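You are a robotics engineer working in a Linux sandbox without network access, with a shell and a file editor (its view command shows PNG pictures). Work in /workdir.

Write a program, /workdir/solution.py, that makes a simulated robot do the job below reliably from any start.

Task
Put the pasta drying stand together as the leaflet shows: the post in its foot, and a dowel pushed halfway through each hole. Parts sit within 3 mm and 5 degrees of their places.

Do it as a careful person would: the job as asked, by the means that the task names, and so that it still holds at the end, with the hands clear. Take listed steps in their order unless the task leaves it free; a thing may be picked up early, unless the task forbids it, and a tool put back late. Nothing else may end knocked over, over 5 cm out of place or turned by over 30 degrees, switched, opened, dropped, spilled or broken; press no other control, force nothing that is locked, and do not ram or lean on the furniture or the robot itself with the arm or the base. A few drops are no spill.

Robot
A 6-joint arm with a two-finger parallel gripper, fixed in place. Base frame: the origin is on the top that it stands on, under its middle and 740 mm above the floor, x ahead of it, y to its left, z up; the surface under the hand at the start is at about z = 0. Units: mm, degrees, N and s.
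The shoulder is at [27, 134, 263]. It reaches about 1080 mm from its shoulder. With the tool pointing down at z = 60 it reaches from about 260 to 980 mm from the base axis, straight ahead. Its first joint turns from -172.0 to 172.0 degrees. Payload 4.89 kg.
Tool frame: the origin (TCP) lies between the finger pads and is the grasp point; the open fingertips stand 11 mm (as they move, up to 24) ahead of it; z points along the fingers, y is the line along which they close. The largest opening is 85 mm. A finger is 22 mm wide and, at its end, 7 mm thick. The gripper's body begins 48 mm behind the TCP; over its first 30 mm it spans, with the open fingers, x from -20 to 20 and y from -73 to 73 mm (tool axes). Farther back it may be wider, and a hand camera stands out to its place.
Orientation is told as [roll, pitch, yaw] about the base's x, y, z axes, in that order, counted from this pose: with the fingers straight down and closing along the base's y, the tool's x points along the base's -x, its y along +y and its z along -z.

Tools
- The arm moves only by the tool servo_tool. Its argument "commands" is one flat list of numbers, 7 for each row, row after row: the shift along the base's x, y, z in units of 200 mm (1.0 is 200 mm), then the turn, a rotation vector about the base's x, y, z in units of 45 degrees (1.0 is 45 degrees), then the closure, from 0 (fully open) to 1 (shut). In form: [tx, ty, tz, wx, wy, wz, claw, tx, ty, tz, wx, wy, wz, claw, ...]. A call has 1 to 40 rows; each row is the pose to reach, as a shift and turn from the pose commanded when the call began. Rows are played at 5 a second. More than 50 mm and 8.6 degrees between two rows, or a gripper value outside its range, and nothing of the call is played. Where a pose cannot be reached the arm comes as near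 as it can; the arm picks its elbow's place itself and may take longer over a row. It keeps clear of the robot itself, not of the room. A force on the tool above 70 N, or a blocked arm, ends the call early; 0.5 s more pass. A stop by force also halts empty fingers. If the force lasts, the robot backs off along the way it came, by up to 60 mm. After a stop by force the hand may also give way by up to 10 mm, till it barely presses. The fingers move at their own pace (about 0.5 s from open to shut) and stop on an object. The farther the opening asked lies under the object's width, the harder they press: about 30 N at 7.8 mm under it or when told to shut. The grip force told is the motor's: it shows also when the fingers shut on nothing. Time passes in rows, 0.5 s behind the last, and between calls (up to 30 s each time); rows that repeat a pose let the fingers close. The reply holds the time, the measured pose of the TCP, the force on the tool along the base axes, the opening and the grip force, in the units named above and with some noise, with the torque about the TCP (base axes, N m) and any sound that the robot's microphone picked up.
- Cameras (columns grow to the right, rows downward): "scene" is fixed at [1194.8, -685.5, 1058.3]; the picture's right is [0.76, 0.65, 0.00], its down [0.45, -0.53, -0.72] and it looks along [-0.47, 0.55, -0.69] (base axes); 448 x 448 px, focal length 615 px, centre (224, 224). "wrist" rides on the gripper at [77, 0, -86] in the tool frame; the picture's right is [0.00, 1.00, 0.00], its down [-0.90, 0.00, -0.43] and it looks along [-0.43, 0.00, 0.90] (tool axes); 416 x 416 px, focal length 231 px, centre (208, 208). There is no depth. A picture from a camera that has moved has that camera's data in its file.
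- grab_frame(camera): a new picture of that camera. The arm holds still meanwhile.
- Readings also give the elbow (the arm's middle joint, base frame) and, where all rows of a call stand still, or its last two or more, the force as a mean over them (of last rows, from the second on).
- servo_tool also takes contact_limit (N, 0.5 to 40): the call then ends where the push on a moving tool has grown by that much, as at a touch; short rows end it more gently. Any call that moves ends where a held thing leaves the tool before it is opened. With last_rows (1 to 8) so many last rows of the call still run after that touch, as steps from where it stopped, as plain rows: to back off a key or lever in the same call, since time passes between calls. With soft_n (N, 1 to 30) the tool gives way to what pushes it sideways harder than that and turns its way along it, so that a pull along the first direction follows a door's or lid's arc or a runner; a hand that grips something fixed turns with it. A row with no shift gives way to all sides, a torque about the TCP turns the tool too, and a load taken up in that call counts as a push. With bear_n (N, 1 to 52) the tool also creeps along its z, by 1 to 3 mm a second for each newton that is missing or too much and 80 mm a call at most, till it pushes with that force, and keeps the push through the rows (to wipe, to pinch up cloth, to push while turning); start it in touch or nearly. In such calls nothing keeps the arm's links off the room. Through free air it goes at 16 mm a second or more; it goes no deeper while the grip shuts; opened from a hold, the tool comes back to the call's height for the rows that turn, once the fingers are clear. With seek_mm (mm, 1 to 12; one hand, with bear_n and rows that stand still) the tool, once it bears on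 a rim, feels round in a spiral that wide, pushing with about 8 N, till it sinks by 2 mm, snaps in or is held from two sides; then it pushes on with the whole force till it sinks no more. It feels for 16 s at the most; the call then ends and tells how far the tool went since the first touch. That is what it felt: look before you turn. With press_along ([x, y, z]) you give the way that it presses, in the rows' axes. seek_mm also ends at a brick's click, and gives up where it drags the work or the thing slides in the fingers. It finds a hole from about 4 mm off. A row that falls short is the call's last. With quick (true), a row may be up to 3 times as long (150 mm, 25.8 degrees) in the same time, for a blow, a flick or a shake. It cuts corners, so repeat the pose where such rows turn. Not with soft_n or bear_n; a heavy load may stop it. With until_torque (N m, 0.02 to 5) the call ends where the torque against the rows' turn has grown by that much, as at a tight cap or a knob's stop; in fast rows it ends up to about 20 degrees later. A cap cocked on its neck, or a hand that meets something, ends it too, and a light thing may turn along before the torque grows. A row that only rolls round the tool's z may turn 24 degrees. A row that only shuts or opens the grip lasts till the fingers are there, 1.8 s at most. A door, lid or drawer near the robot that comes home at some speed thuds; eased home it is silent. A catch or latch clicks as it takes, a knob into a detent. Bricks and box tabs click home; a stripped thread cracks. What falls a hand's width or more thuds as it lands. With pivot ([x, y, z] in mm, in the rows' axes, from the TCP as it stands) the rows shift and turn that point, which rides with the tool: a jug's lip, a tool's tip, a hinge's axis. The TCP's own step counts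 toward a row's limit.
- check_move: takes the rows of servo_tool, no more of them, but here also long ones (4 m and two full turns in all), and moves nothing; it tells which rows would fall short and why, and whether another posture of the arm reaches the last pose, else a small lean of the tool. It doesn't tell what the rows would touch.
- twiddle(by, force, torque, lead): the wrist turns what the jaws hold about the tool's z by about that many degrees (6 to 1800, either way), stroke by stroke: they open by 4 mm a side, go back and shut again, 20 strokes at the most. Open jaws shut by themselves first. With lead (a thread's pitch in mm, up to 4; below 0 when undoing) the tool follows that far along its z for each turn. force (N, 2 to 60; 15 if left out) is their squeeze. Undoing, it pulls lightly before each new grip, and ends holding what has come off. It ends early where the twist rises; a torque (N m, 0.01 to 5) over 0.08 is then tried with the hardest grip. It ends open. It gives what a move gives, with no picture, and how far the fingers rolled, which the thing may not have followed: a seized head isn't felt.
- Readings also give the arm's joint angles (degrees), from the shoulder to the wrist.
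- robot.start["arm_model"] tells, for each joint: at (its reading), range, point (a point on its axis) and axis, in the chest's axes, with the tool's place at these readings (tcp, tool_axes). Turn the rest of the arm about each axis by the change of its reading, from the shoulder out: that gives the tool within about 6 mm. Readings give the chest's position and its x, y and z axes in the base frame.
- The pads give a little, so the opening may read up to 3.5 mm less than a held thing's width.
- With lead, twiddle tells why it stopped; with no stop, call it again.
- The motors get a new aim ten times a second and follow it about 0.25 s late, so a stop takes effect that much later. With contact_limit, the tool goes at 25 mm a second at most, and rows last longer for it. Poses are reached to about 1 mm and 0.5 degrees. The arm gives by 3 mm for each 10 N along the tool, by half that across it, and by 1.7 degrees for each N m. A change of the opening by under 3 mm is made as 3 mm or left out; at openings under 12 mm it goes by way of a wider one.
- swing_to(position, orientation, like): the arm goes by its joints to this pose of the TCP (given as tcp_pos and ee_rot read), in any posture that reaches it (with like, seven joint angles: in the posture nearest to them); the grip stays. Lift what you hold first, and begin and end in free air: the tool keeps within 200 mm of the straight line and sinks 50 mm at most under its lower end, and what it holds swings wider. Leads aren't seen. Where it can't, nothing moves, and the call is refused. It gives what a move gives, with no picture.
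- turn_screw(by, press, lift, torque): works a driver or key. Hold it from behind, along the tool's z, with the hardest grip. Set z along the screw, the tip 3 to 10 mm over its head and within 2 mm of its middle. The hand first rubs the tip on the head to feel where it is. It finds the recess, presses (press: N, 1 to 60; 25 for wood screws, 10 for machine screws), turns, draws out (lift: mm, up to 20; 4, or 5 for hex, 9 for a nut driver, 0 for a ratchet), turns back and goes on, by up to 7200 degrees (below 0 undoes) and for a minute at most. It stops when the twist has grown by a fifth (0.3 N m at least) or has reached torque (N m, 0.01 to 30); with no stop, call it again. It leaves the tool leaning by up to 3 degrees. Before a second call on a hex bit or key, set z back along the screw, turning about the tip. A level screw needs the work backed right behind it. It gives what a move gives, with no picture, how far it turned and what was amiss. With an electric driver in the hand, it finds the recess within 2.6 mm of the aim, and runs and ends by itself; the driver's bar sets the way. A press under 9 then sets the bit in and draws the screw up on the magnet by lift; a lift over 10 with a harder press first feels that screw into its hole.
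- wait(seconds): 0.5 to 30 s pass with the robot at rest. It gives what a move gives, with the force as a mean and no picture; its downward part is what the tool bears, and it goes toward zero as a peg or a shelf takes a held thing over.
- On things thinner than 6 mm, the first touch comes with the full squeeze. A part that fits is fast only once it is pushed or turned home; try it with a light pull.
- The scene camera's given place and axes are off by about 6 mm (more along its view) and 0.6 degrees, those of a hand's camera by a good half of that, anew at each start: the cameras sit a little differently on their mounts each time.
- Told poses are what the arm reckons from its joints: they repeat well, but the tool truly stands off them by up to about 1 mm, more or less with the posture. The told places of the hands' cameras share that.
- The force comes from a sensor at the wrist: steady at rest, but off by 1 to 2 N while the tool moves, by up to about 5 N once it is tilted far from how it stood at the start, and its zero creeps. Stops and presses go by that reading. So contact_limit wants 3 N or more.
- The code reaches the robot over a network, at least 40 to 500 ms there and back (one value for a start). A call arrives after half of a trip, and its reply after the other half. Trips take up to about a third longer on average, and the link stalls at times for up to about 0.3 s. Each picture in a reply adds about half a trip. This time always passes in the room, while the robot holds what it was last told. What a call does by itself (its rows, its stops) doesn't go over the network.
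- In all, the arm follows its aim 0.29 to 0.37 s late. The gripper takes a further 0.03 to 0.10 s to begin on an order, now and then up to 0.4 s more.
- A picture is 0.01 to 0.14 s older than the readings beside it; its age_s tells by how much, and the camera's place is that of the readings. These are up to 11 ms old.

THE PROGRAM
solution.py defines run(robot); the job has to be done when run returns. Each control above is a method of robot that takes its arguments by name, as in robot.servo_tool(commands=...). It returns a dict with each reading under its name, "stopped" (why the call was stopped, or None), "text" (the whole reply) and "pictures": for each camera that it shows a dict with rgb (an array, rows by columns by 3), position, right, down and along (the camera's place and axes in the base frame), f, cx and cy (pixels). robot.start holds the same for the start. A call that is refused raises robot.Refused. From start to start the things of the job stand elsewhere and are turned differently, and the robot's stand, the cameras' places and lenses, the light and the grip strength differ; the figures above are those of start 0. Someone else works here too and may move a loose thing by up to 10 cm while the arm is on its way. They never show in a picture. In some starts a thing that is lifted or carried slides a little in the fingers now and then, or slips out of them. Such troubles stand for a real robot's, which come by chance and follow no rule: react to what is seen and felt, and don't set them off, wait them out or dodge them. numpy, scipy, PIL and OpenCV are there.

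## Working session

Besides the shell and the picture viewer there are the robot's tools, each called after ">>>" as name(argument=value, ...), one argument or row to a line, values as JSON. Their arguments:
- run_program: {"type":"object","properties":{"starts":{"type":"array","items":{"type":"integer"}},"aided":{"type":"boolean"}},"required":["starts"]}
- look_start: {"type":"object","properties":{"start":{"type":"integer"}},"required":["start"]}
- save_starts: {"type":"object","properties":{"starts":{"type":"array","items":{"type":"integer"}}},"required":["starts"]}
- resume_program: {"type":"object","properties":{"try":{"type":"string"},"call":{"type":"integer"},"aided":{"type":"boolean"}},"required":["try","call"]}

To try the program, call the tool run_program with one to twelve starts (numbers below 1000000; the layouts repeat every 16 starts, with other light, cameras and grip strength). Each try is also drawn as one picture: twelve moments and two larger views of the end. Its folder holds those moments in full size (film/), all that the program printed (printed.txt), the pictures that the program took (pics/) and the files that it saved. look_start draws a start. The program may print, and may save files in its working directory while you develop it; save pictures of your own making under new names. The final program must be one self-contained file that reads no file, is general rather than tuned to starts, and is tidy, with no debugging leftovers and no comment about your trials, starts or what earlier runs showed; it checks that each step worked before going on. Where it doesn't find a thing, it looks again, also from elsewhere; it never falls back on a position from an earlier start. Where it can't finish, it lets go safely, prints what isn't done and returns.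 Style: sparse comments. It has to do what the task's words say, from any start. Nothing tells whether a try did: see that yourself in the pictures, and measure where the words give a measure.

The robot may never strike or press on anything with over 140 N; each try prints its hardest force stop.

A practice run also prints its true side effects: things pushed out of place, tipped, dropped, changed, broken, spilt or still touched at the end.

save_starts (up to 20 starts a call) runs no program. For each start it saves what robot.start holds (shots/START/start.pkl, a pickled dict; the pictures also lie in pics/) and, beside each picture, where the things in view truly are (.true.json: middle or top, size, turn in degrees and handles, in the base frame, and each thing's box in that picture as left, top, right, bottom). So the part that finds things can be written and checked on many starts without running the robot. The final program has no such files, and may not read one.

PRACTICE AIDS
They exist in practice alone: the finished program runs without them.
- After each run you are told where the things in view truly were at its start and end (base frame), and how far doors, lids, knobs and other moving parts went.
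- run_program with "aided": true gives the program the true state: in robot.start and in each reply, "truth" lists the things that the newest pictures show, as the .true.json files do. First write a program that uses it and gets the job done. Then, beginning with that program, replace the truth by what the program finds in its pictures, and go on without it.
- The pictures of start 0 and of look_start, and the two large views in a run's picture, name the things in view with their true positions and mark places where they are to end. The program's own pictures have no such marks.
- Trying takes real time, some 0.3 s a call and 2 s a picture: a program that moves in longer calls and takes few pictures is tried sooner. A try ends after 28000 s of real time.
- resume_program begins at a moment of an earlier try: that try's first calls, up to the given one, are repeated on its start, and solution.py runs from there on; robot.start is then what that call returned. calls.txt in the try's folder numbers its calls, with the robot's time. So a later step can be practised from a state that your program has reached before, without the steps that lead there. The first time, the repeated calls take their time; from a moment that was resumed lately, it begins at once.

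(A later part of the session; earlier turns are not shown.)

```bash
cd /workdir && ls && wc -l src/*.py && cat build.sh && cat stub.py && cat dev.py
```

```text
__pycache__
build.sh
collect.py
dbg.py
dev.py
e1.py
e2.py
e60.py
e61.py
e62.py
e63.py
e64.py
e65.py
e66.py
e67.py
e68.py
e69.py
e70.py
e71.py
e72.py
e73.py
ed.py
feas.py
full.py
full_old.py
lay.py
lib0.py
logs.py
m004.pkl
m1.npy
m1.py
m2.npy
m2.py
mc.py
mont.py
off.pkl
offs.py
ov.py
pf.py
pics
pm.py
pushes.py
raw.py
runs
s1.txt
s2.txt
s2a.txt
s2b.txt
shots
showlog.py
sim.py
sim2.py
solution.py
src
src_bak33
start0
stub.py
summ.py
t_14.py
t_a.py
t_aim.py
t_aim2.py
t_aim3.py
t_aimv.py
t_b.py
t_c.py
t_cl.py
t_coarse.py
t_col.py
t_d.py
t_dist.py
t_e.py
t_ends.py
t_fd.py
t_fd2.py
t_fe.py
t_feat.py
t_fit.py
t_ft.py
t_ft2.py
t_ft3.py
t_hd.py
t_held.py
t_hp.py
t_hp2.py
t_hp3.py
t_l7.py
t_leaf.py
t_leaf2.py
t_leaf3.py
t_leaf4.py
t_leaf5.py
t_lf.py
t_lf2.py
t_meas.py
t_meas2.py
t_mnt.py
t_mr.py
t_mr2.py
t_off.py
t_pose.py
t_post.py
t_post2.py
t_reg.py
t_route.py
t_sd.py
t_sh.py
t_show.py
t_six.py
t_six2.py
t_six3.py
t_slide.py
t_so.py
t_spine.py
t_sv.py
t_wall.py
t_x.py
truthlib.py
view
vis0.py
  101 src/p0_head.py
   58 src/p1_kin.py
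  161 src/p2_room.py
  150 src/p3_view.py
  184 src/p4_find.py
  275 src/p5_fit.py
  152 src/p6_arm.py
  879 src/p7_job.py
 1960 total
#!/bin/sh
cd /workdir; cat src/p*.py > full.py
import sys; sys.path.insert(0,'/workdir')
from dev import run
import sys,time,pickle,functools,inspect; sys.path.insert(0,'/workdir')
import full as F
from full import *
import dbg
np.set_printoptions(precision=1,suppress=True,linewidth=220)
OUT=open('out.txt','w'); S=dict(n=0,depth=0,truth=None,t0=time.time(),log=[],fits=[])
def log(*a): print('  '*S['depth']+' '.join(str(x) for x in a),file=OUT,flush=True)
NAMES={id(getattr(F,n)):n for n in 'HELD_POST DOWEL_SIDES POST BARE_POST SEATED_POST DISC FOOT DOWEL HELD_DOWEL'.split()}
TN=dict(HELD_POST='drilled post',DOWEL_SIDES='dowel',STAND='drilled post',POST='drilled post',BARE_POST='drilled post',SEATED_POST='drilled post',DISC='round foot',FOOT='round foot',DOWEL='dowel',HELD_DOWEL='dowel',LEAFLET='leaflet')
def plan_drop(k):
    J=S['job']; a=J.arm
    fr=[f.function for f in inspect.stack(0)[2:8]]
    if a.load is None or fr[1]!='travel': return False
    key=len(J.filled) if 'aim' in fr else 'post' if 'seat_post' in fr else None
    if key not in S['drops']: return False
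    rows=np.reshape(k['commands'],(-1,7))
    T=[pose(a.goal[:3,3]+r[:3]*200,turn(r[3:6]*45)@a.goal[:3,:3]) for r in rows]
    ok=[i for i,t in enumerate(T) if J.room.inside(place(t,a.load[5,:3]))>70]
    if not ok or (len(rows)==40 and S['rng'].random()<0.3): return False
    i=S['rng'].choice(ok); S['drops'].remove(key); log('TEST DROP',key,place(T[i],a.load[5,:3]))
    extra=np.tile(rows[i],(9,1)); extra[:5,6]=0.72 if key!='post' else 0.4
    k['commands']=[float(v) for v in np.vstack([rows[:min(i+1,31)],extra]).ravel()] if i<31 else None
    if k['commands'] is None: k['commands']=[float(v) for v in rows.ravel()]; S['drops'].append(key); log('(not now)'); return False
    return True
def hook(robot):
    for name in ('servo_tool','grab_frame','wait'):
        def w(f=getattr(robot,name),name=name,**k):
            drop=name=='servo_tool' and S['drops'] and plan_drop(k)
            r=f(**k); S['n']+=1
            if drop: r['stopped']='test drop'
            if name=='grab_frame':
                S['truth']=r.get('truth'); r['pictures'][k['camera']]['n']=S['n']; r['pictures'][k['camera']]['truth']=r.get('truth')
            elif r['stopped'] or 'out of reach' in r['text'] or 'sound' in r['text'] or 'hear' in r['text']: log('#%d'%S['n'],'STOP',r['stopped'],[l for l in r['text'].split('\n') if l.split(':')[0] not in('time_s','ee_rot','ft_torque','grasp_force','elbow','chest position','chest axes',"joints allow a turn about the tool's z of")])
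            elif S.get('verbose') and name=='servo_tool': log('#%d'%S['n'],np.array(r['tcp_pos']),'F',np.array(r.get('mean force',r['ft_force'])),'w',r['grip_width'],'T',r['ft_torque'])
            return r
        setattr(robot,name,w)
    vi=View.__init__
    def init(self,picture,mount,tool=None,opening=None):
        vi(self,picture,mount,tool,opening); self.n=picture.get('n',0); self.truth=picture.get('truth'); S['log'].append((self.n,picture,mount,tool,opening))
    View.__init__=init
    f0=F.fit
    def fit(model,views,T,frame,spread,reaches=(5,3,2)):
        R,s=f0(model,views,T,frame,spread,reaches); n=NAMES.get(id(model),'LEAFLET' if model.contrast is F.paler else 'STAND')
        st=[f.function for f in inspect.stack(0)[1:4]]
        S['fits'].append((n,[v.n for v in views],T,frame,spread,reaches,R,s,st))
        if not any(x.startswith('find_') for x in st): log('fit',n,[v.n for v in views],'share %.2f'%s,'moved',(inverse(frame)@R@inverse(T)@frame)[:3,3],turn_between(T,R)@frame[:3,:3],cmp(n,R,views[-1].truth))
        return R,s
    F.fit=fit
    def cmp(n,R,truth):
        c=[t for t in truth or [] if t['name']==TN[n]]
        if not c or R is None: return ''
        p=place(R,{'LEAFLET':(0,96,133),'DISC':(0,0,14),'FOOT':(0,0,14)}.get(n,(0,0,0)))
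        t=min(c,key=lambda t:np.linalg.norm(p-t['centre']))
        return 'ERR %s yaw %.1f/%.1f true %s tilt %.1f true %s'%(p-t['centre'],azimuth(R[:3,0]),azimuth(R[:3,2]),t['yaw'],np.degrees(np.arccos(np.clip(R[2,2],-1,1))),t['tilt'])
    for fn,n in (('find_post','POST'),('find_leaflet','LEAFLET'),('find_dowels','DOWEL')):
        def w(views,*a,f=getattr(F,fn),fn=fn,n=n):
            r0=r=f(views,*a); r=r[0] if fn=='find_post' else r; vs=views if isinstance(views,list) else [views]
            tr=[t for v in vs for t in v.truth or []]
            log(fn,[v.n for v in vs],'none' if r is None else ' | '.join(str(x[:3,3])+cmp(n,x,tr)[:24] for x in (r if isinstance(r,list) else [r])),'%.2f'%r0[1] if fn=='find_post' else ''); return r0
        setattr(F,fn,w)
    for name,f in list(vars(Job).items()):
        if inspect.isfunction(f) and name not in('__init__','note_obstacles','hole_frame','aim_pose','locate_foot','fit_disc','seat_for','tilt','pick_options','hardest_first','stand_shapes','post_grasps','plan_insertion','persist','do','look_down','plan_nudge','things','dowel_points','can_pick','hide_stand','plan_direct','fit_seated'):
            def w(self,*a,f=f,name=name,**k):
                log('>',name,[x for x in a if isinstance(x,(int,float,tuple))],'#%d'%S['n'],'%.0fs'%(time.time()-S['t0'])); S['depth']+=1
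                v=S.get('verbose'); S['verbose']=v or name in('push','lower_post','take','make_room','grip_in_place','centre_dowel')
                try:
                    r=f(self,*a,**k)
                    if name=='plan_dowel' and r: log('=',(r[0]@r[1])[:3,3],r[3:] if r[4] else ('MOVE',(r[3]@r[1])[:3,3]),'slope %.1f'%np.degrees((r[0]@r[1])[2,2]),'draw',(r[2][1]-r[2][0])[:3,3])
                    if name=='plan_post': log('=',place(inverse(self.post),r[0][:3,3]),'z',r[0][:3,2]@self.post[:3,:3],r[0][:3,2],'aside',r[1] is not None)
                    if name in('measure_dowel','push','lower_post','calibrate'): log('=',r if name in('push','lower_post') else {k:round(float(x),1) for k,x in self.filled.items()})
                    return r
                except Trouble as e: log('!!',e); raise
                finally: S['depth']-=1; S['verbose']=v
            setattr(Job,name,w)
class Abort(Exception): pass
def run(robot,budget=9,drops=()):
    hook(robot); S['drops']=list(drops); S['rng']=np.random.default_rng()
    ji=Job.__init__
    def init(self,robot): ji(self,robot); S['job']=self
    Job.__init__=init
    lg=Job.let_go; S['lg']=0
    def let_go(self):
        S['lg']+=1
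        if S['lg']>budget: raise Abort()
        lg(self)
    Job.let_go=let_go
    try: F.run(robot)
    except Abort: print('ABORTED')
    except Exception:
        import traceback; traceback.print_exc(file=OUT); print('CRASH',traceback.format_exc()[-300:])
    finally:
        pickle.dump(dict(log=S['log'],fits=S['fits']),open('log.pkl','wb')); print('real time %.0f s, cpu %.0f s'%(time.time()-S['t0'],time.process_time()))
```

```bash
cd /workdir && cat src/p0_head.py src/p1*.py src/p2*.py src/p3*.py
```

```text
"""Assembles the pasta drying stand: the post into its foot, then a dowel halfway through each hole."""
import copy
import itertools

import cv2
import numpy as np
from scipy.ndimage import map_coordinates
from scipy.optimize import least_squares
from scipy.spatial import cKDTree
from scipy.spatial.transform import Rotation

# The parts, in mm. The post's frame: origin at its middle, z to the knob, x along the lowest hole.
FOOT_R, FOOT_TOP, SOCKET = 85.0, 28.0, 10.25
POST_R, POST_HALF, SHOULDER, KNOB, TENON = 17.0, 142.5, -119.5, 132.0, 10.0
SEAT_Z = FOOT_TOP - SHOULDER
HOLES = [(-19.6 + 24.0 * k, 30.0 * k) for k in range(6)]
DOWEL_R, DOWEL_HALF, REST_Z, REST_SPINE = 5.0, 130.0, 21.0, 6.5
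LEAFLET_TOP = np.array([(-210.0, 156, 265), (210, 156, 265)])
TABLE_DEPTH = 680.0
# The holders are less warm in colour than the table by at least this much.
GREY = -0.42

# The robot's stand.
PLATE = np.array([(-145.0, -210, 66), (160, 130, 102)])
MAST = np.array([(-105.0, -155, 100), (-105, -155, 1200)])

# The hand, in the tool frame.
DOWN = np.diag([-1.0, 1.0, -1.0])
FULL_OPENING, NARROW = 85.0, 24.0
X, Y, Z = np.eye(3)


class Trouble(Exception):
    """A step that did not work."""


def unit(v):
    return v / np.linalg.norm(v, axis=-1, keepdims=True)


def heading(degrees):
    a = np.radians(degrees)
    return np.stack([np.cos(a), np.sin(a), 0 * a], -1)


def azimuth(v):
    return np.degrees(np.arctan2(v[1], v[0]))


def wrap(angle, period=360.0):
    return (angle + period / 2) % period - period / 2


def turn(degrees):
    """The rotation matrix of a rotation vector in degrees."""
    return cv2.Rodrigues(np.radians(np.asarray(degrees, float)))[0]


def turn_between(a, b):
    return np.degrees(Rotation.from_matrix(b[:3, :3] @ a[:3, :3].T).as_rotvec())


def pose(position=(0, 0, 0), rotation=np.eye(3)):
    T = np.eye(4)
    T[:3, :3], T[:3, 3] = rotation, position
    return T


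def shifted(T, shift):
    return pose(T[:3, 3] + shift, T[:3, :3])


def turned(T, degrees, about):
    R = turn(degrees)
    return pose(about + R @ (T[:3, 3] - about), R @ T[:3, :3])


def swung(T, middle, axis):
    """Pose T moved to this middle, with its z axis turned the short way onto this one."""
    return pose(middle, turn(np.degrees(np.cross(T[:3, 2], unit(axis)))) @ T[:3, :3])


def place(T, points):
    return np.asarray(points) @ T[:3, :3].T + T[:3, 3]


def inverse(T):
    return np.linalg.inv(T)


def level_pose(position, yaw):
    return pose(position, turn(yaw * Z))


def line(start, end, step=35.0, angle=7.0):
    """Poses along the straight way from start (left out) to end."""
    shift, spin = end[:3, 3] - start[:3, 3], turn_between(start, end)
    n = max(1, int(np.ceil(max(np.linalg.norm(shift) / step, np.linalg.norm(spin) / angle))))
    return [pose(start[:3, 3] + shift * i / n, turn(spin * i / n) @ start[:3, :3]) for i in range(1, n + 1)]


class Kinematics:
    """The arm in its elbow-up posture."""

    def __init__(self, start):
        model = start["arm_model"]
        at, point, axis = (np.array(model[key], float) for key in ("at", "point", "axis"))
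        limits = np.delete(np.array(model["range"], float), 2, 0)
        margin = np.array([2, 2, 2, 2, 2, 6])
        self.low, self.high = limits[:, 0] + margin, limits[:, 1] - margin
        self.low[[1, 2, 4]], self.high[[0, 2, 4]] = (-32, 14, 20), (122, 156, 160)
        self.base = point[0] + [0, 0, start["chest position"][2]]
        local = (point - point[0]) @ turn(at[0] * Z)
        self.side_upper, self.side_fore, self.side_wrist = local[1, 1], local[3, 1], local[6, 1]
        self.upper = np.linalg.norm((local[3] - local[1])[::2])
        self.fore = np.linalg.norm((local[4] - local[3])[::2])
        self.wrist = abs((point[6] - point[5]) @ axis[5])
        self.hand = abs((np.array(model["tcp"]) - point[5]) @ axis[6])

    def forward(self, q):
        """Tool poses and the arm's key points for an array of joint angles."""
        q = np.radians(np.atleast_2d(q))
        out = heading(np.degrees(q[:, 0]))
        side = np.cross(Z, out)
        pitch = q[:, 1] + q[:, 2] - q[:, 3]

        def leaning(angle):
            return out * np.sin(angle)[:, None] + Z * np.cos(angle)[:, None]

        elbow = self.base + self.upper * leaning(q[:, 1])
        forearm_end = elbow + self.fore * leaning(q[:, 1] + q[:, 2])
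        centre = forearm_end + self.wrist * leaning(pitch + np.pi / 2) + self.side_wrist * side
        inner = Rotation.from_euler("YXZ", np.column_stack([pitch, np.pi / 2 - q[:, 4], -q[:, 5]]))
        T = np.tile(np.eye(4), (len(q), 1, 1))
        T[:, :3, :3] = (Rotation.from_rotvec(q[:, :1] * Z) * inner).as_matrix() @ DOWN
        T[:, :3, 3] = centre + self.hand * T[:, :3, 2]
        return T, dict(side=side, shoulder=self.base + self.side_upper * side, elbow=elbow + self.side_upper * side,
                       fore=elbow + self.side_fore * side, wrist1=forearm_end + self.side_fore * side,
                       wrist2=forearm_end + self.side_wrist * side, wrist3=centre)

    def solve(self, T):
        """Joint angles for an array of tool poses; rows of NaN where one is out of reach."""
        T = np.reshape(T, (-1, 4, 4))
        w = T[:, :3, 3] - self.hand * T[:, :3, 2] - self.base
        with np.errstate(invalid="ignore"):
            reach = np.sqrt(w[:, 0] ** 2 + w[:, 1] ** 2 - self.side_wrist ** 2)
            q1 = np.arctan2(w[:, 1], w[:, 0]) - np.arctan2(self.side_wrist, np.nan_to_num(reach))
            inner = Rotation.from_rotvec(-q1[:, None] * Z).as_matrix() @ T[:, :3, :3] @ DOWN
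            pitch = np.arctan2(inner[:, 0, 2], inner[:, 2, 2])
            q5 = np.pi / 2 + np.arcsin(np.clip(inner[:, 1, 2], -1, 1))
            q6 = -np.arctan2(inner[:, 1, 0], inner[:, 1, 1])
            r, z = reach - self.wrist * np.cos(pitch), w[:, 2] + self.wrist * np.sin(pitch)
            q3 = np.arccos((r * r + z * z - self.upper ** 2 - self.fore ** 2) / (2 * self.upper * self.fore))
            q2 = np.arctan2(r, z) - np.arctan2(self.fore * np.sin(q3), self.upper + self.fore * np.cos(q3))
            q = np.degrees(np.column_stack([wrap(q1, 2 * np.pi), q2, q3, q2 + q3 - pitch, q5, q6]))
            q[~(np.all((q >= self.low) & (q <= self.high), 1) & (reach > 110))] = np.nan
        return q


def rod_distance(points, a, b):
    along = b - a
    share = np.clip(np.sum((points - a) * along, -1) / np.sum(along * along, -1), 0, 1)
    return np.linalg.norm(points - a - share[..., None] * along, axis=-1)


def box_distance(points, low, high):
    gap = np.maximum(np.subtract(low, points), points - high)
    return np.linalg.norm(np.maximum(gap, 0), axis=-1) + np.minimum(gap.max(-1), 0)


def rod_ends(T, half):
    return place(T, [-half * Z, half * Z])


def rod_spheres(T, half, radius):
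    """Spheres along a rod that lies on the z axis of T."""
    points = np.linspace(*rod_ends(T, half), 11)
    return np.column_stack([points, np.full(len(points), radius)])


class Room:
    """What the arm must keep clear of, and ways round it."""

    CLUTTER, TALL = 36.0, 290.0
    BODY = np.array([(0, 0, -60, 26), (0, 0, -100, 42), (0, 0, -135, 44), (0, 0, -170, 44), (0, 0, -205, 46),
                     (0, 0, -242, 55), (0, 0, -268, 46), (80, 0, -97, 25), (55, 0, -110, 16),
                     (-47, 10, -91, 21), (-47, -10, -91, 21)], float)
    # How far the first joint may turn towards the stand's mast, by the second joint's angle.
    TURN_LIMIT = ((-5, 2, 22, 30, 40, 45, 50, 54), (-105.5, -108, -107.5, -109.5, -114.5, -119.5, -129, -140))

    def __init__(self, kin):
        self.kin = kin
        self.leaflet = None
        self.wall = None
        self.rods = []
        self.ceiling = self.TALL
        self.random = np.random.default_rng(0)

    def fixed_distances(self, points, mast=True):
        """Distances to the robot's stand, the leaflet, the wall and what is stored along the wall."""
        gaps = [box_distance(points, *PLATE), rod_distance(points, *MAST) - (34 if mast else 14)]
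        if self.leaflet is not None:
            x, y, z = np.moveaxis(place(inverse(self.leaflet), points), -1, 0)
            sides = np.stack([np.abs(x) - 210, np.maximum(0.508 * z - 0.861 * y, y - 195), z - 265], -1)
            gaps.append(np.linalg.norm(np.maximum(sides, 0), axis=-1) + np.minimum(sides.max(-1), 0))
        if self.wall is not None:
            depth = place(inverse(self.wall), points)[..., 1]
            gaps += [-depth, np.maximum(-depth - 100, points[..., 2] - 180)]
        return np.array(gaps)

    def inside(self, points):
        """How far the points lie in from the table's front edge."""
        return place(inverse(self.wall), points)[..., 1] + TABLE_DEPTH

    def link_spheres(self, key):
        """Middles and radii of spheres that cover the arm's links, with the joint housings at their ends."""
        cap = key["wrist2"] + 20 * unit(key["wrist2"] - key["wrist3"])
        links = [(key["shoulder"], key["elbow"], 52, 52, 7), (key["wrist1"], key["wrist2"], 50, 50, 3),
                 (cap, key["wrist3"], 46, 46, 4)]
        links += [(key["fore"] + s * key["side"], key["wrist1"] + s * key["side"], 66, 49, 11) for s in (20, -20)]
        return (np.concatenate([np.linspace(a, b, n, axis=1) for a, b, _, _, n in links], 1)[:, 1:],
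                np.concatenate([np.linspace(*link[2:]) for link in links])[1:])

    def gaps(self, q, opening, held=None, working=False):
        """The gap to each obstacle, for each row of joint angles. At work the fingers and their load may touch the parts."""
        q = np.atleast_2d(q)
        valid = ~np.isnan(q).any(1)
        T, key = self.kin.forward(np.nan_to_num(q))
        half = opening / 2
        tips = np.array([(0, s * y, z, r) for s in (1, -1) for y, z, r in
                         ((half + 3, 10, 14), (half + 8, -12, 15), (half / 2 + 28, -38, 20), (46, -62, 22))])
        spheres = np.vstack([self.BODY, tips] + ([] if held is None else [held]))
        points = np.einsum("nij,sj->nsi", T[:, :3, :3], spheres[:, :3]) + T[:, None, :3, 3]
        gaps = list(self.fixed_distances(points) - spheres[:, 3])
        base = np.broadcast_to(self.kin.base, key["elbow"].shape)
        for a, b, radius in ((base - 170 * Z, base + 20 * Z, 72), (base, key["shoulder"], 72),
                             (key["shoulder"], key["elbow"], 55), (key["fore"], key["wrist1"], 30),
                             (key["wrist1"] - 20 * key["side"], key["wrist1"], 52)):
            gaps.append(rod_distance(points, a[:, None], b[:, None]) - radius - spheres[:, 3] + 10)
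        if working:
            spheres, points = self.BODY, points[:, :len(self.BODY)]
        links, widths = self.link_spheres(key)
        gaps += list(self.fixed_distances(links, mast=False) - widths)
        points = np.concatenate([points, links], 1)
        radii = np.concatenate([spheres[:, 3] - (15 if working else 0), widths])
        far = np.linalg.norm(points[..., :2] - self.kin.base[:2], axis=-1) > 230
        gaps.append(points[..., 2] - np.where(far, self.ceiling, self.CLUTTER) - radii)
        gaps += [rod_distance(points, a, b) - radius - radii for a, b, radius in self.rods]
        if self.leaflet is not None:
            tip = base + 160 * unit(key["shoulder"] - base)
            gaps.append(12 + 10 * (rod_distance(place(self.leaflet, LEAFLET_TOP), base[:, None], tip[:, None]) - 62))
        gaps.append(12 + 10 * (q[:, :1] - np.interp(q[:, 1:2], *self.TURN_LIMIT)))
        return np.where(valid[:, None], np.column_stack([gap.min(1) for gap in gaps]), -1000.0)

    def clearance(self, q, opening, held=None, working=False):
        return self.gaps(q, opening, held, working).min(1)

    def work_cost(self, corners, opening, held=None):
        """Grows as straight moves through these tool poses come near things; infinite where they cannot be made."""
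        q = self.kin.solve([corners[0]] + [T for a, b in zip(corners, corners[1:]) for T in line(a, b)])
        if not np.abs(np.diff(q, axis=0)).max() < 30:
            return np.inf
        gap = self.clearance(q, opening, held, working=True).min()
        return max(0, 30 - gap) if gap > 12 else np.inf

    def effort(self, a, b):
        return np.linalg.norm((b - a) * (12, 10, 7, 4, 4, 2.5), axis=-1)

    def lengths(self, ways, held):
        """The effort along each way. A load is best kept over the table, so stretches past its edge count for more."""
        starts, ends = np.array(ways)[:, :-1], np.array(ways)[:, 1:]
        legs = self.effort(starts, ends)
        if held is not None:
            T = self.kin.forward(np.linspace(starts, ends, 5).reshape(-1, 6))[0]
            outside = ramp(self.inside(T[:, :3, :3] @ held[:, :3].mean(0) + T[:, :3, 3]), 90, 10)
            legs *= 1 + 5 * outside.reshape(5, *legs.shape).mean(0)
        return legs.sum(1)

    def sweep(self, corners):
        legs = [np.linspace(a, b, int(self.effort(a, b) / 22) + 2)[1:] for a, b in zip(corners, corners[1:])]
        return np.vstack([corners[0]] + legs)

    def route(self, start, goal, opening, held=None):
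        """A short free way between two sets of joint angles, or None. It draws away from what is near its ends."""
        if np.isnan(goal).any():
            return None
        ends = list(zip((start, goal), self.gaps([start, goal], opening, held)))

        def free(corners, margin):
            q = self.sweep(corners)
            wanted = np.min([gaps - 3 + 0.12 * self.effort(q, end)[:, None] for end, gaps in ends], 0)
            return bool(np.all(self.gaps(q, opening, held) >= np.minimum(margin, wanted)))

        def near(q, margin):
            T = self.kin.forward(q)[0][0]
            shifts = [(0, 0, h) for h in (40, 90, 160, 240, 320)]
            shifts += list(self.random.uniform((-220, -220, 0), (220, 220, 340), (40, 3)))
            shifts += list(self.random.uniform((-110, -110, -20), (110, 110, 70), (30, 3)))
            options = self.kin.solve([shifted(T, shift) for shift in shifts])
            return [q] + list(options[self.clearance(options, opening, held) > min(margin, 25)])

        handy = self.lengths([[start, goal]], held)[0] <= 1.3 * self.effort(start, goal)
        for margin in (45, 25, 14):
            if handy and free([start, goal], margin):
                return self.sweep([start, goal])
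            outs = [q for q in near(start, margin) if free([start, q], margin)]
            ins = [q for q in near(goal, margin) if free([q, goal], margin)]
            ways = [[start, a, b, goal] for a in outs for b in ins]
            ways = [ways[i] for i in np.argsort(self.lengths(ways, held))]
            ways = ways[:100] + ways[100::max(1, len(ways) // 200)]
            for _ in range(200 if ways else 0):
                way = ways[self.random.integers(len(ways))]
                middle = (way[1] + way[2]) / 2 + self.random.normal(0, (15, 15, 20, 25, 15, 30))
                ways.append(way[:2] + [np.clip(middle, self.kin.low, self.kin.high)] + way[2:])
            for way in ways:
                if free(way, margin):
                    return self.sweep(way)
        return None


def tool_pose(reply):
    return pose(reply["tcp_pos"], Rotation.from_euler("xyz", reply["ee_rot"], degrees=True).as_matrix() @ DOWN)


def camera_pose(picture):
    u, _, vt = np.linalg.svd(np.column_stack([picture["right"], picture["down"], picture["along"]]))
    return pose(picture["position"], u @ vt)


def nudge(x):
    """The pose change of six numbers: a shift and a rotation vector in degrees."""
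    return pose(x[:3], turn(x[3:]))


def box_corners(xs, ys, zs):
    return np.array(list(itertools.product(xs, ys, zs)), float)


def fingertip(opening):
    """How far the fingertips stand ahead of the TCP."""
    return np.sqrt(57.1 ** 2 - (opening / 2 - 4.9) ** 2) - 34


def gripper_shapes(opening):
    """Convex pieces of the gripper, in the tool frame."""
    half, joint = opening / 2, fingertip(opening) - 45
    pad = box_corners((-11, 11), (half + 0.3, half + 8), (joint + 6, joint + 45))
    heel = box_corners((-14, 14), (half + 5, half + 30), (joint - 14, joint - 2))
    finger = [pad, np.vstack([heel, box_corners((-8, 8), (half + 7, half + 13), (joint + 28,))]),
              np.vstack([box_corners((-19.5, 19.5), (half + 3.5, half + 15), (joint - 6, joint + 3)),
                         box_corners((-19.5, 19.5), (8, 20), (-77,))]),
              np.vstack([heel, box_corners((-14, 14), (20, 66), (-72,))])]
    body = np.vstack([box_corners((-18, 18), (-18, 18), (-55,)), box_corners((-36, 36), (-36, 36), (-80,))])
    return finger + [shape * (1, -1, 1) for shape in finger] + [body]


class View:
    """A picture with its camera. A view from the hand also holds the tool pose and hides the robot."""

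    def __init__(self, picture, mount, tool=None, opening=None):
        self.rgb = picture["rgb"].astype(np.float32)
        self.log = np.log(self.rgb + 10)
        self.f, self.centre = picture["f"], np.array([picture["cx"], picture["cy"]]) - 0.5
        self.tool, self.opening = tool, opening
        self.set_mount(mount)
        self.table = table_colour(self.log[::3, ::3][self.clear[::3, ::3] > 0])

    def set_mount(self, mount, margin=0):
        self.camera = mount if self.tool is None else self.tool @ mount
        self.eye = self.camera[:3, 3]
        self.clear = np.pad(np.ones(np.subtract(self.rgb.shape[:2], 4), np.uint8), 2)
        if self.tool is not None:
            self.hide([place(self.tool, shape) for shape in gripper_shapes(self.opening)], margin)

    def hide(self, shapes, margin=0):
        for shape in shapes:
            shape = shape[(shape - self.eye) @ self.camera[:3, 2] > 1]
            if len(shape):
                hull = cv2.convexHull(np.clip(self.pixels(shape), -5000, 5000).round().astype(np.int32))
                cv2.fillConvexPoly(self.clear, hull, 0)
                cv2.polylines(self.clear, [hull], True, 0, 2 * margin + 1)

    def without(self, shapes, margin):
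        view = copy.copy(self)
        view.clear = self.clear.copy()
        view.hide(shapes, margin)
        return view

    def pixels(self, points, camera=None):
        camera = self.camera if camera is None else camera
        local = (points - camera[:3, 3]) @ camera[:3, :3]
        return local[..., :2] / np.maximum(local[..., 2:], 1.0) * self.f + self.centre

    def point_at(self, pixel, height):
        ray = self.camera[:3, :3] @ np.append((pixel - self.centre) / self.f, 1)
        return self.eye + ray * (height - self.eye[2]) / ray[2]

    def sample(self, image, uv):
        """The image's values at these pixels, and whether each is in plain sight."""
        flat = np.clip(uv, -9, 9000).astype(np.float32).reshape(-1, 2)
        grid = np.resize(flat, (-(-len(flat) // 1000), 1000, 2))
        values = cv2.remap(image, grid, None, cv2.INTER_LINEAR, borderMode=cv2.BORDER_REPLICATE)
        seen = cv2.remap(self.clear, grid, None, cv2.INTER_NEAREST)
        values = values.reshape((-1,) + image.shape[2:])[:len(flat)]
        return values.reshape(uv.shape[:-1] + image.shape[2:]), seen.ravel()[:len(flat)].reshape(uv.shape[:-1]) > 0

    def shows(self, points):
        return self.sample(self.log, self.pixels(points))[1].all()


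class TopView:
    """Views redrawn as one map of a level; colours are logarithms, counted from the table's."""

    def __init__(self, views, middle, half, pitch, height):
        self.pitch, self.n = pitch, int(half / pitch)
        steps = np.arange(-self.n, self.n + 1) * pitch
        offsets = np.stack(np.broadcast_arrays(steps[None, :], steps[:, None], 0.0), -1)
        self.points = offsets + (middle[0], middle[1], height)
        layers = []
        for view in views:
            log, seen = view.sample(view.log, view.pixels(self.points))
            layers.append(np.where(seen[..., None], log - view.table, 9))
        layers = np.sort(layers, 0)
        count = np.sum(layers < 9, 0, keepdims=True)
        self.seen = (count[0, ..., 0] > 0) & (np.linalg.norm(offsets, axis=-1) < half)
        median = sum(np.take_along_axis(layers, i, 0)[0] for i in (count // 2, (count - 1) // 2)) / 2
        self.colour = np.where(self.seen[..., None], median, 0).astype(np.float32)

    def peaks(self, score, apart, count):
        score = score.copy()
        for _ in range(count):
            row, column = np.unravel_index(np.argmax(score), score.shape)
            yield float(score[row, column]), row, column
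            cv2.circle(score, (int(column), int(row)), int(apart / self.pitch), -9.0, -1)

    def bars(self, channels, respond, length, cap, apart=20, count=1, angles=np.arange(0, 180, 2.0)):
        """The best (score, middle, yaw) of straight things. respond gets a function that reads the channels
        at a distance to the left of the thing; its answer should be high along it and low past its ends."""
        size, turn_point = (2 * self.n + 1,) * 2, (float(self.n),) * 2
        image = np.dstack([channels, self.seen]).astype(np.float32)
        best, yaws = np.full(size, -9.0, np.float32), np.zeros(size)
        inner, outer = (int(span / self.pitch / 2) * 2 + 1 for span in (length, length + 2 * cap))
        for angle in angles:
            matrix = cv2.getRotationMatrix2D(turn_point, float(angle), 1.0)
            level, seen = cv2.warpAffine(image, matrix, size), [True]

            def beside(distance):
                rows = np.roll(level, -int(round(distance / self.pitch)), 0)
                seen[0] = seen[0] & (rows[..., -1] > 0.99)
                return rows[..., :-1]

            response = respond(beside)
            response = np.where(seen[0], response, 0.25).astype(np.float32)
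            within, whole = (cv2.boxFilter(response, -1, (n, 1), normalize=False) for n in (inner, outer))
            score = within / inner - 0.4 * (whole - within) / (outer - inner)
            score = cv2.warpAffine(score, matrix, size, flags=cv2.INTER_LINEAR | cv2.WARP_INVERSE_MAP)
            yaws[score > best] = angle
            best = np.maximum(best, score)
        return [(score, self.points[row, column], yaws[row, column])
                for score, row, column in self.peaks(best, apart, count)]


def table_colour(log):
    """The table is the brighter part of what is strongly orange."""
    orange = log[(warmth(log) > 0.5) & (log[:, 1] - log[:, 2] > 0.55 * warmth(log))]
    if len(orange) < 20:
        return np.log(np.float32([210, 160, 95]))
    return np.median(orange[orange[:, 1] >= np.median(orange[:, 1])], 0)
```

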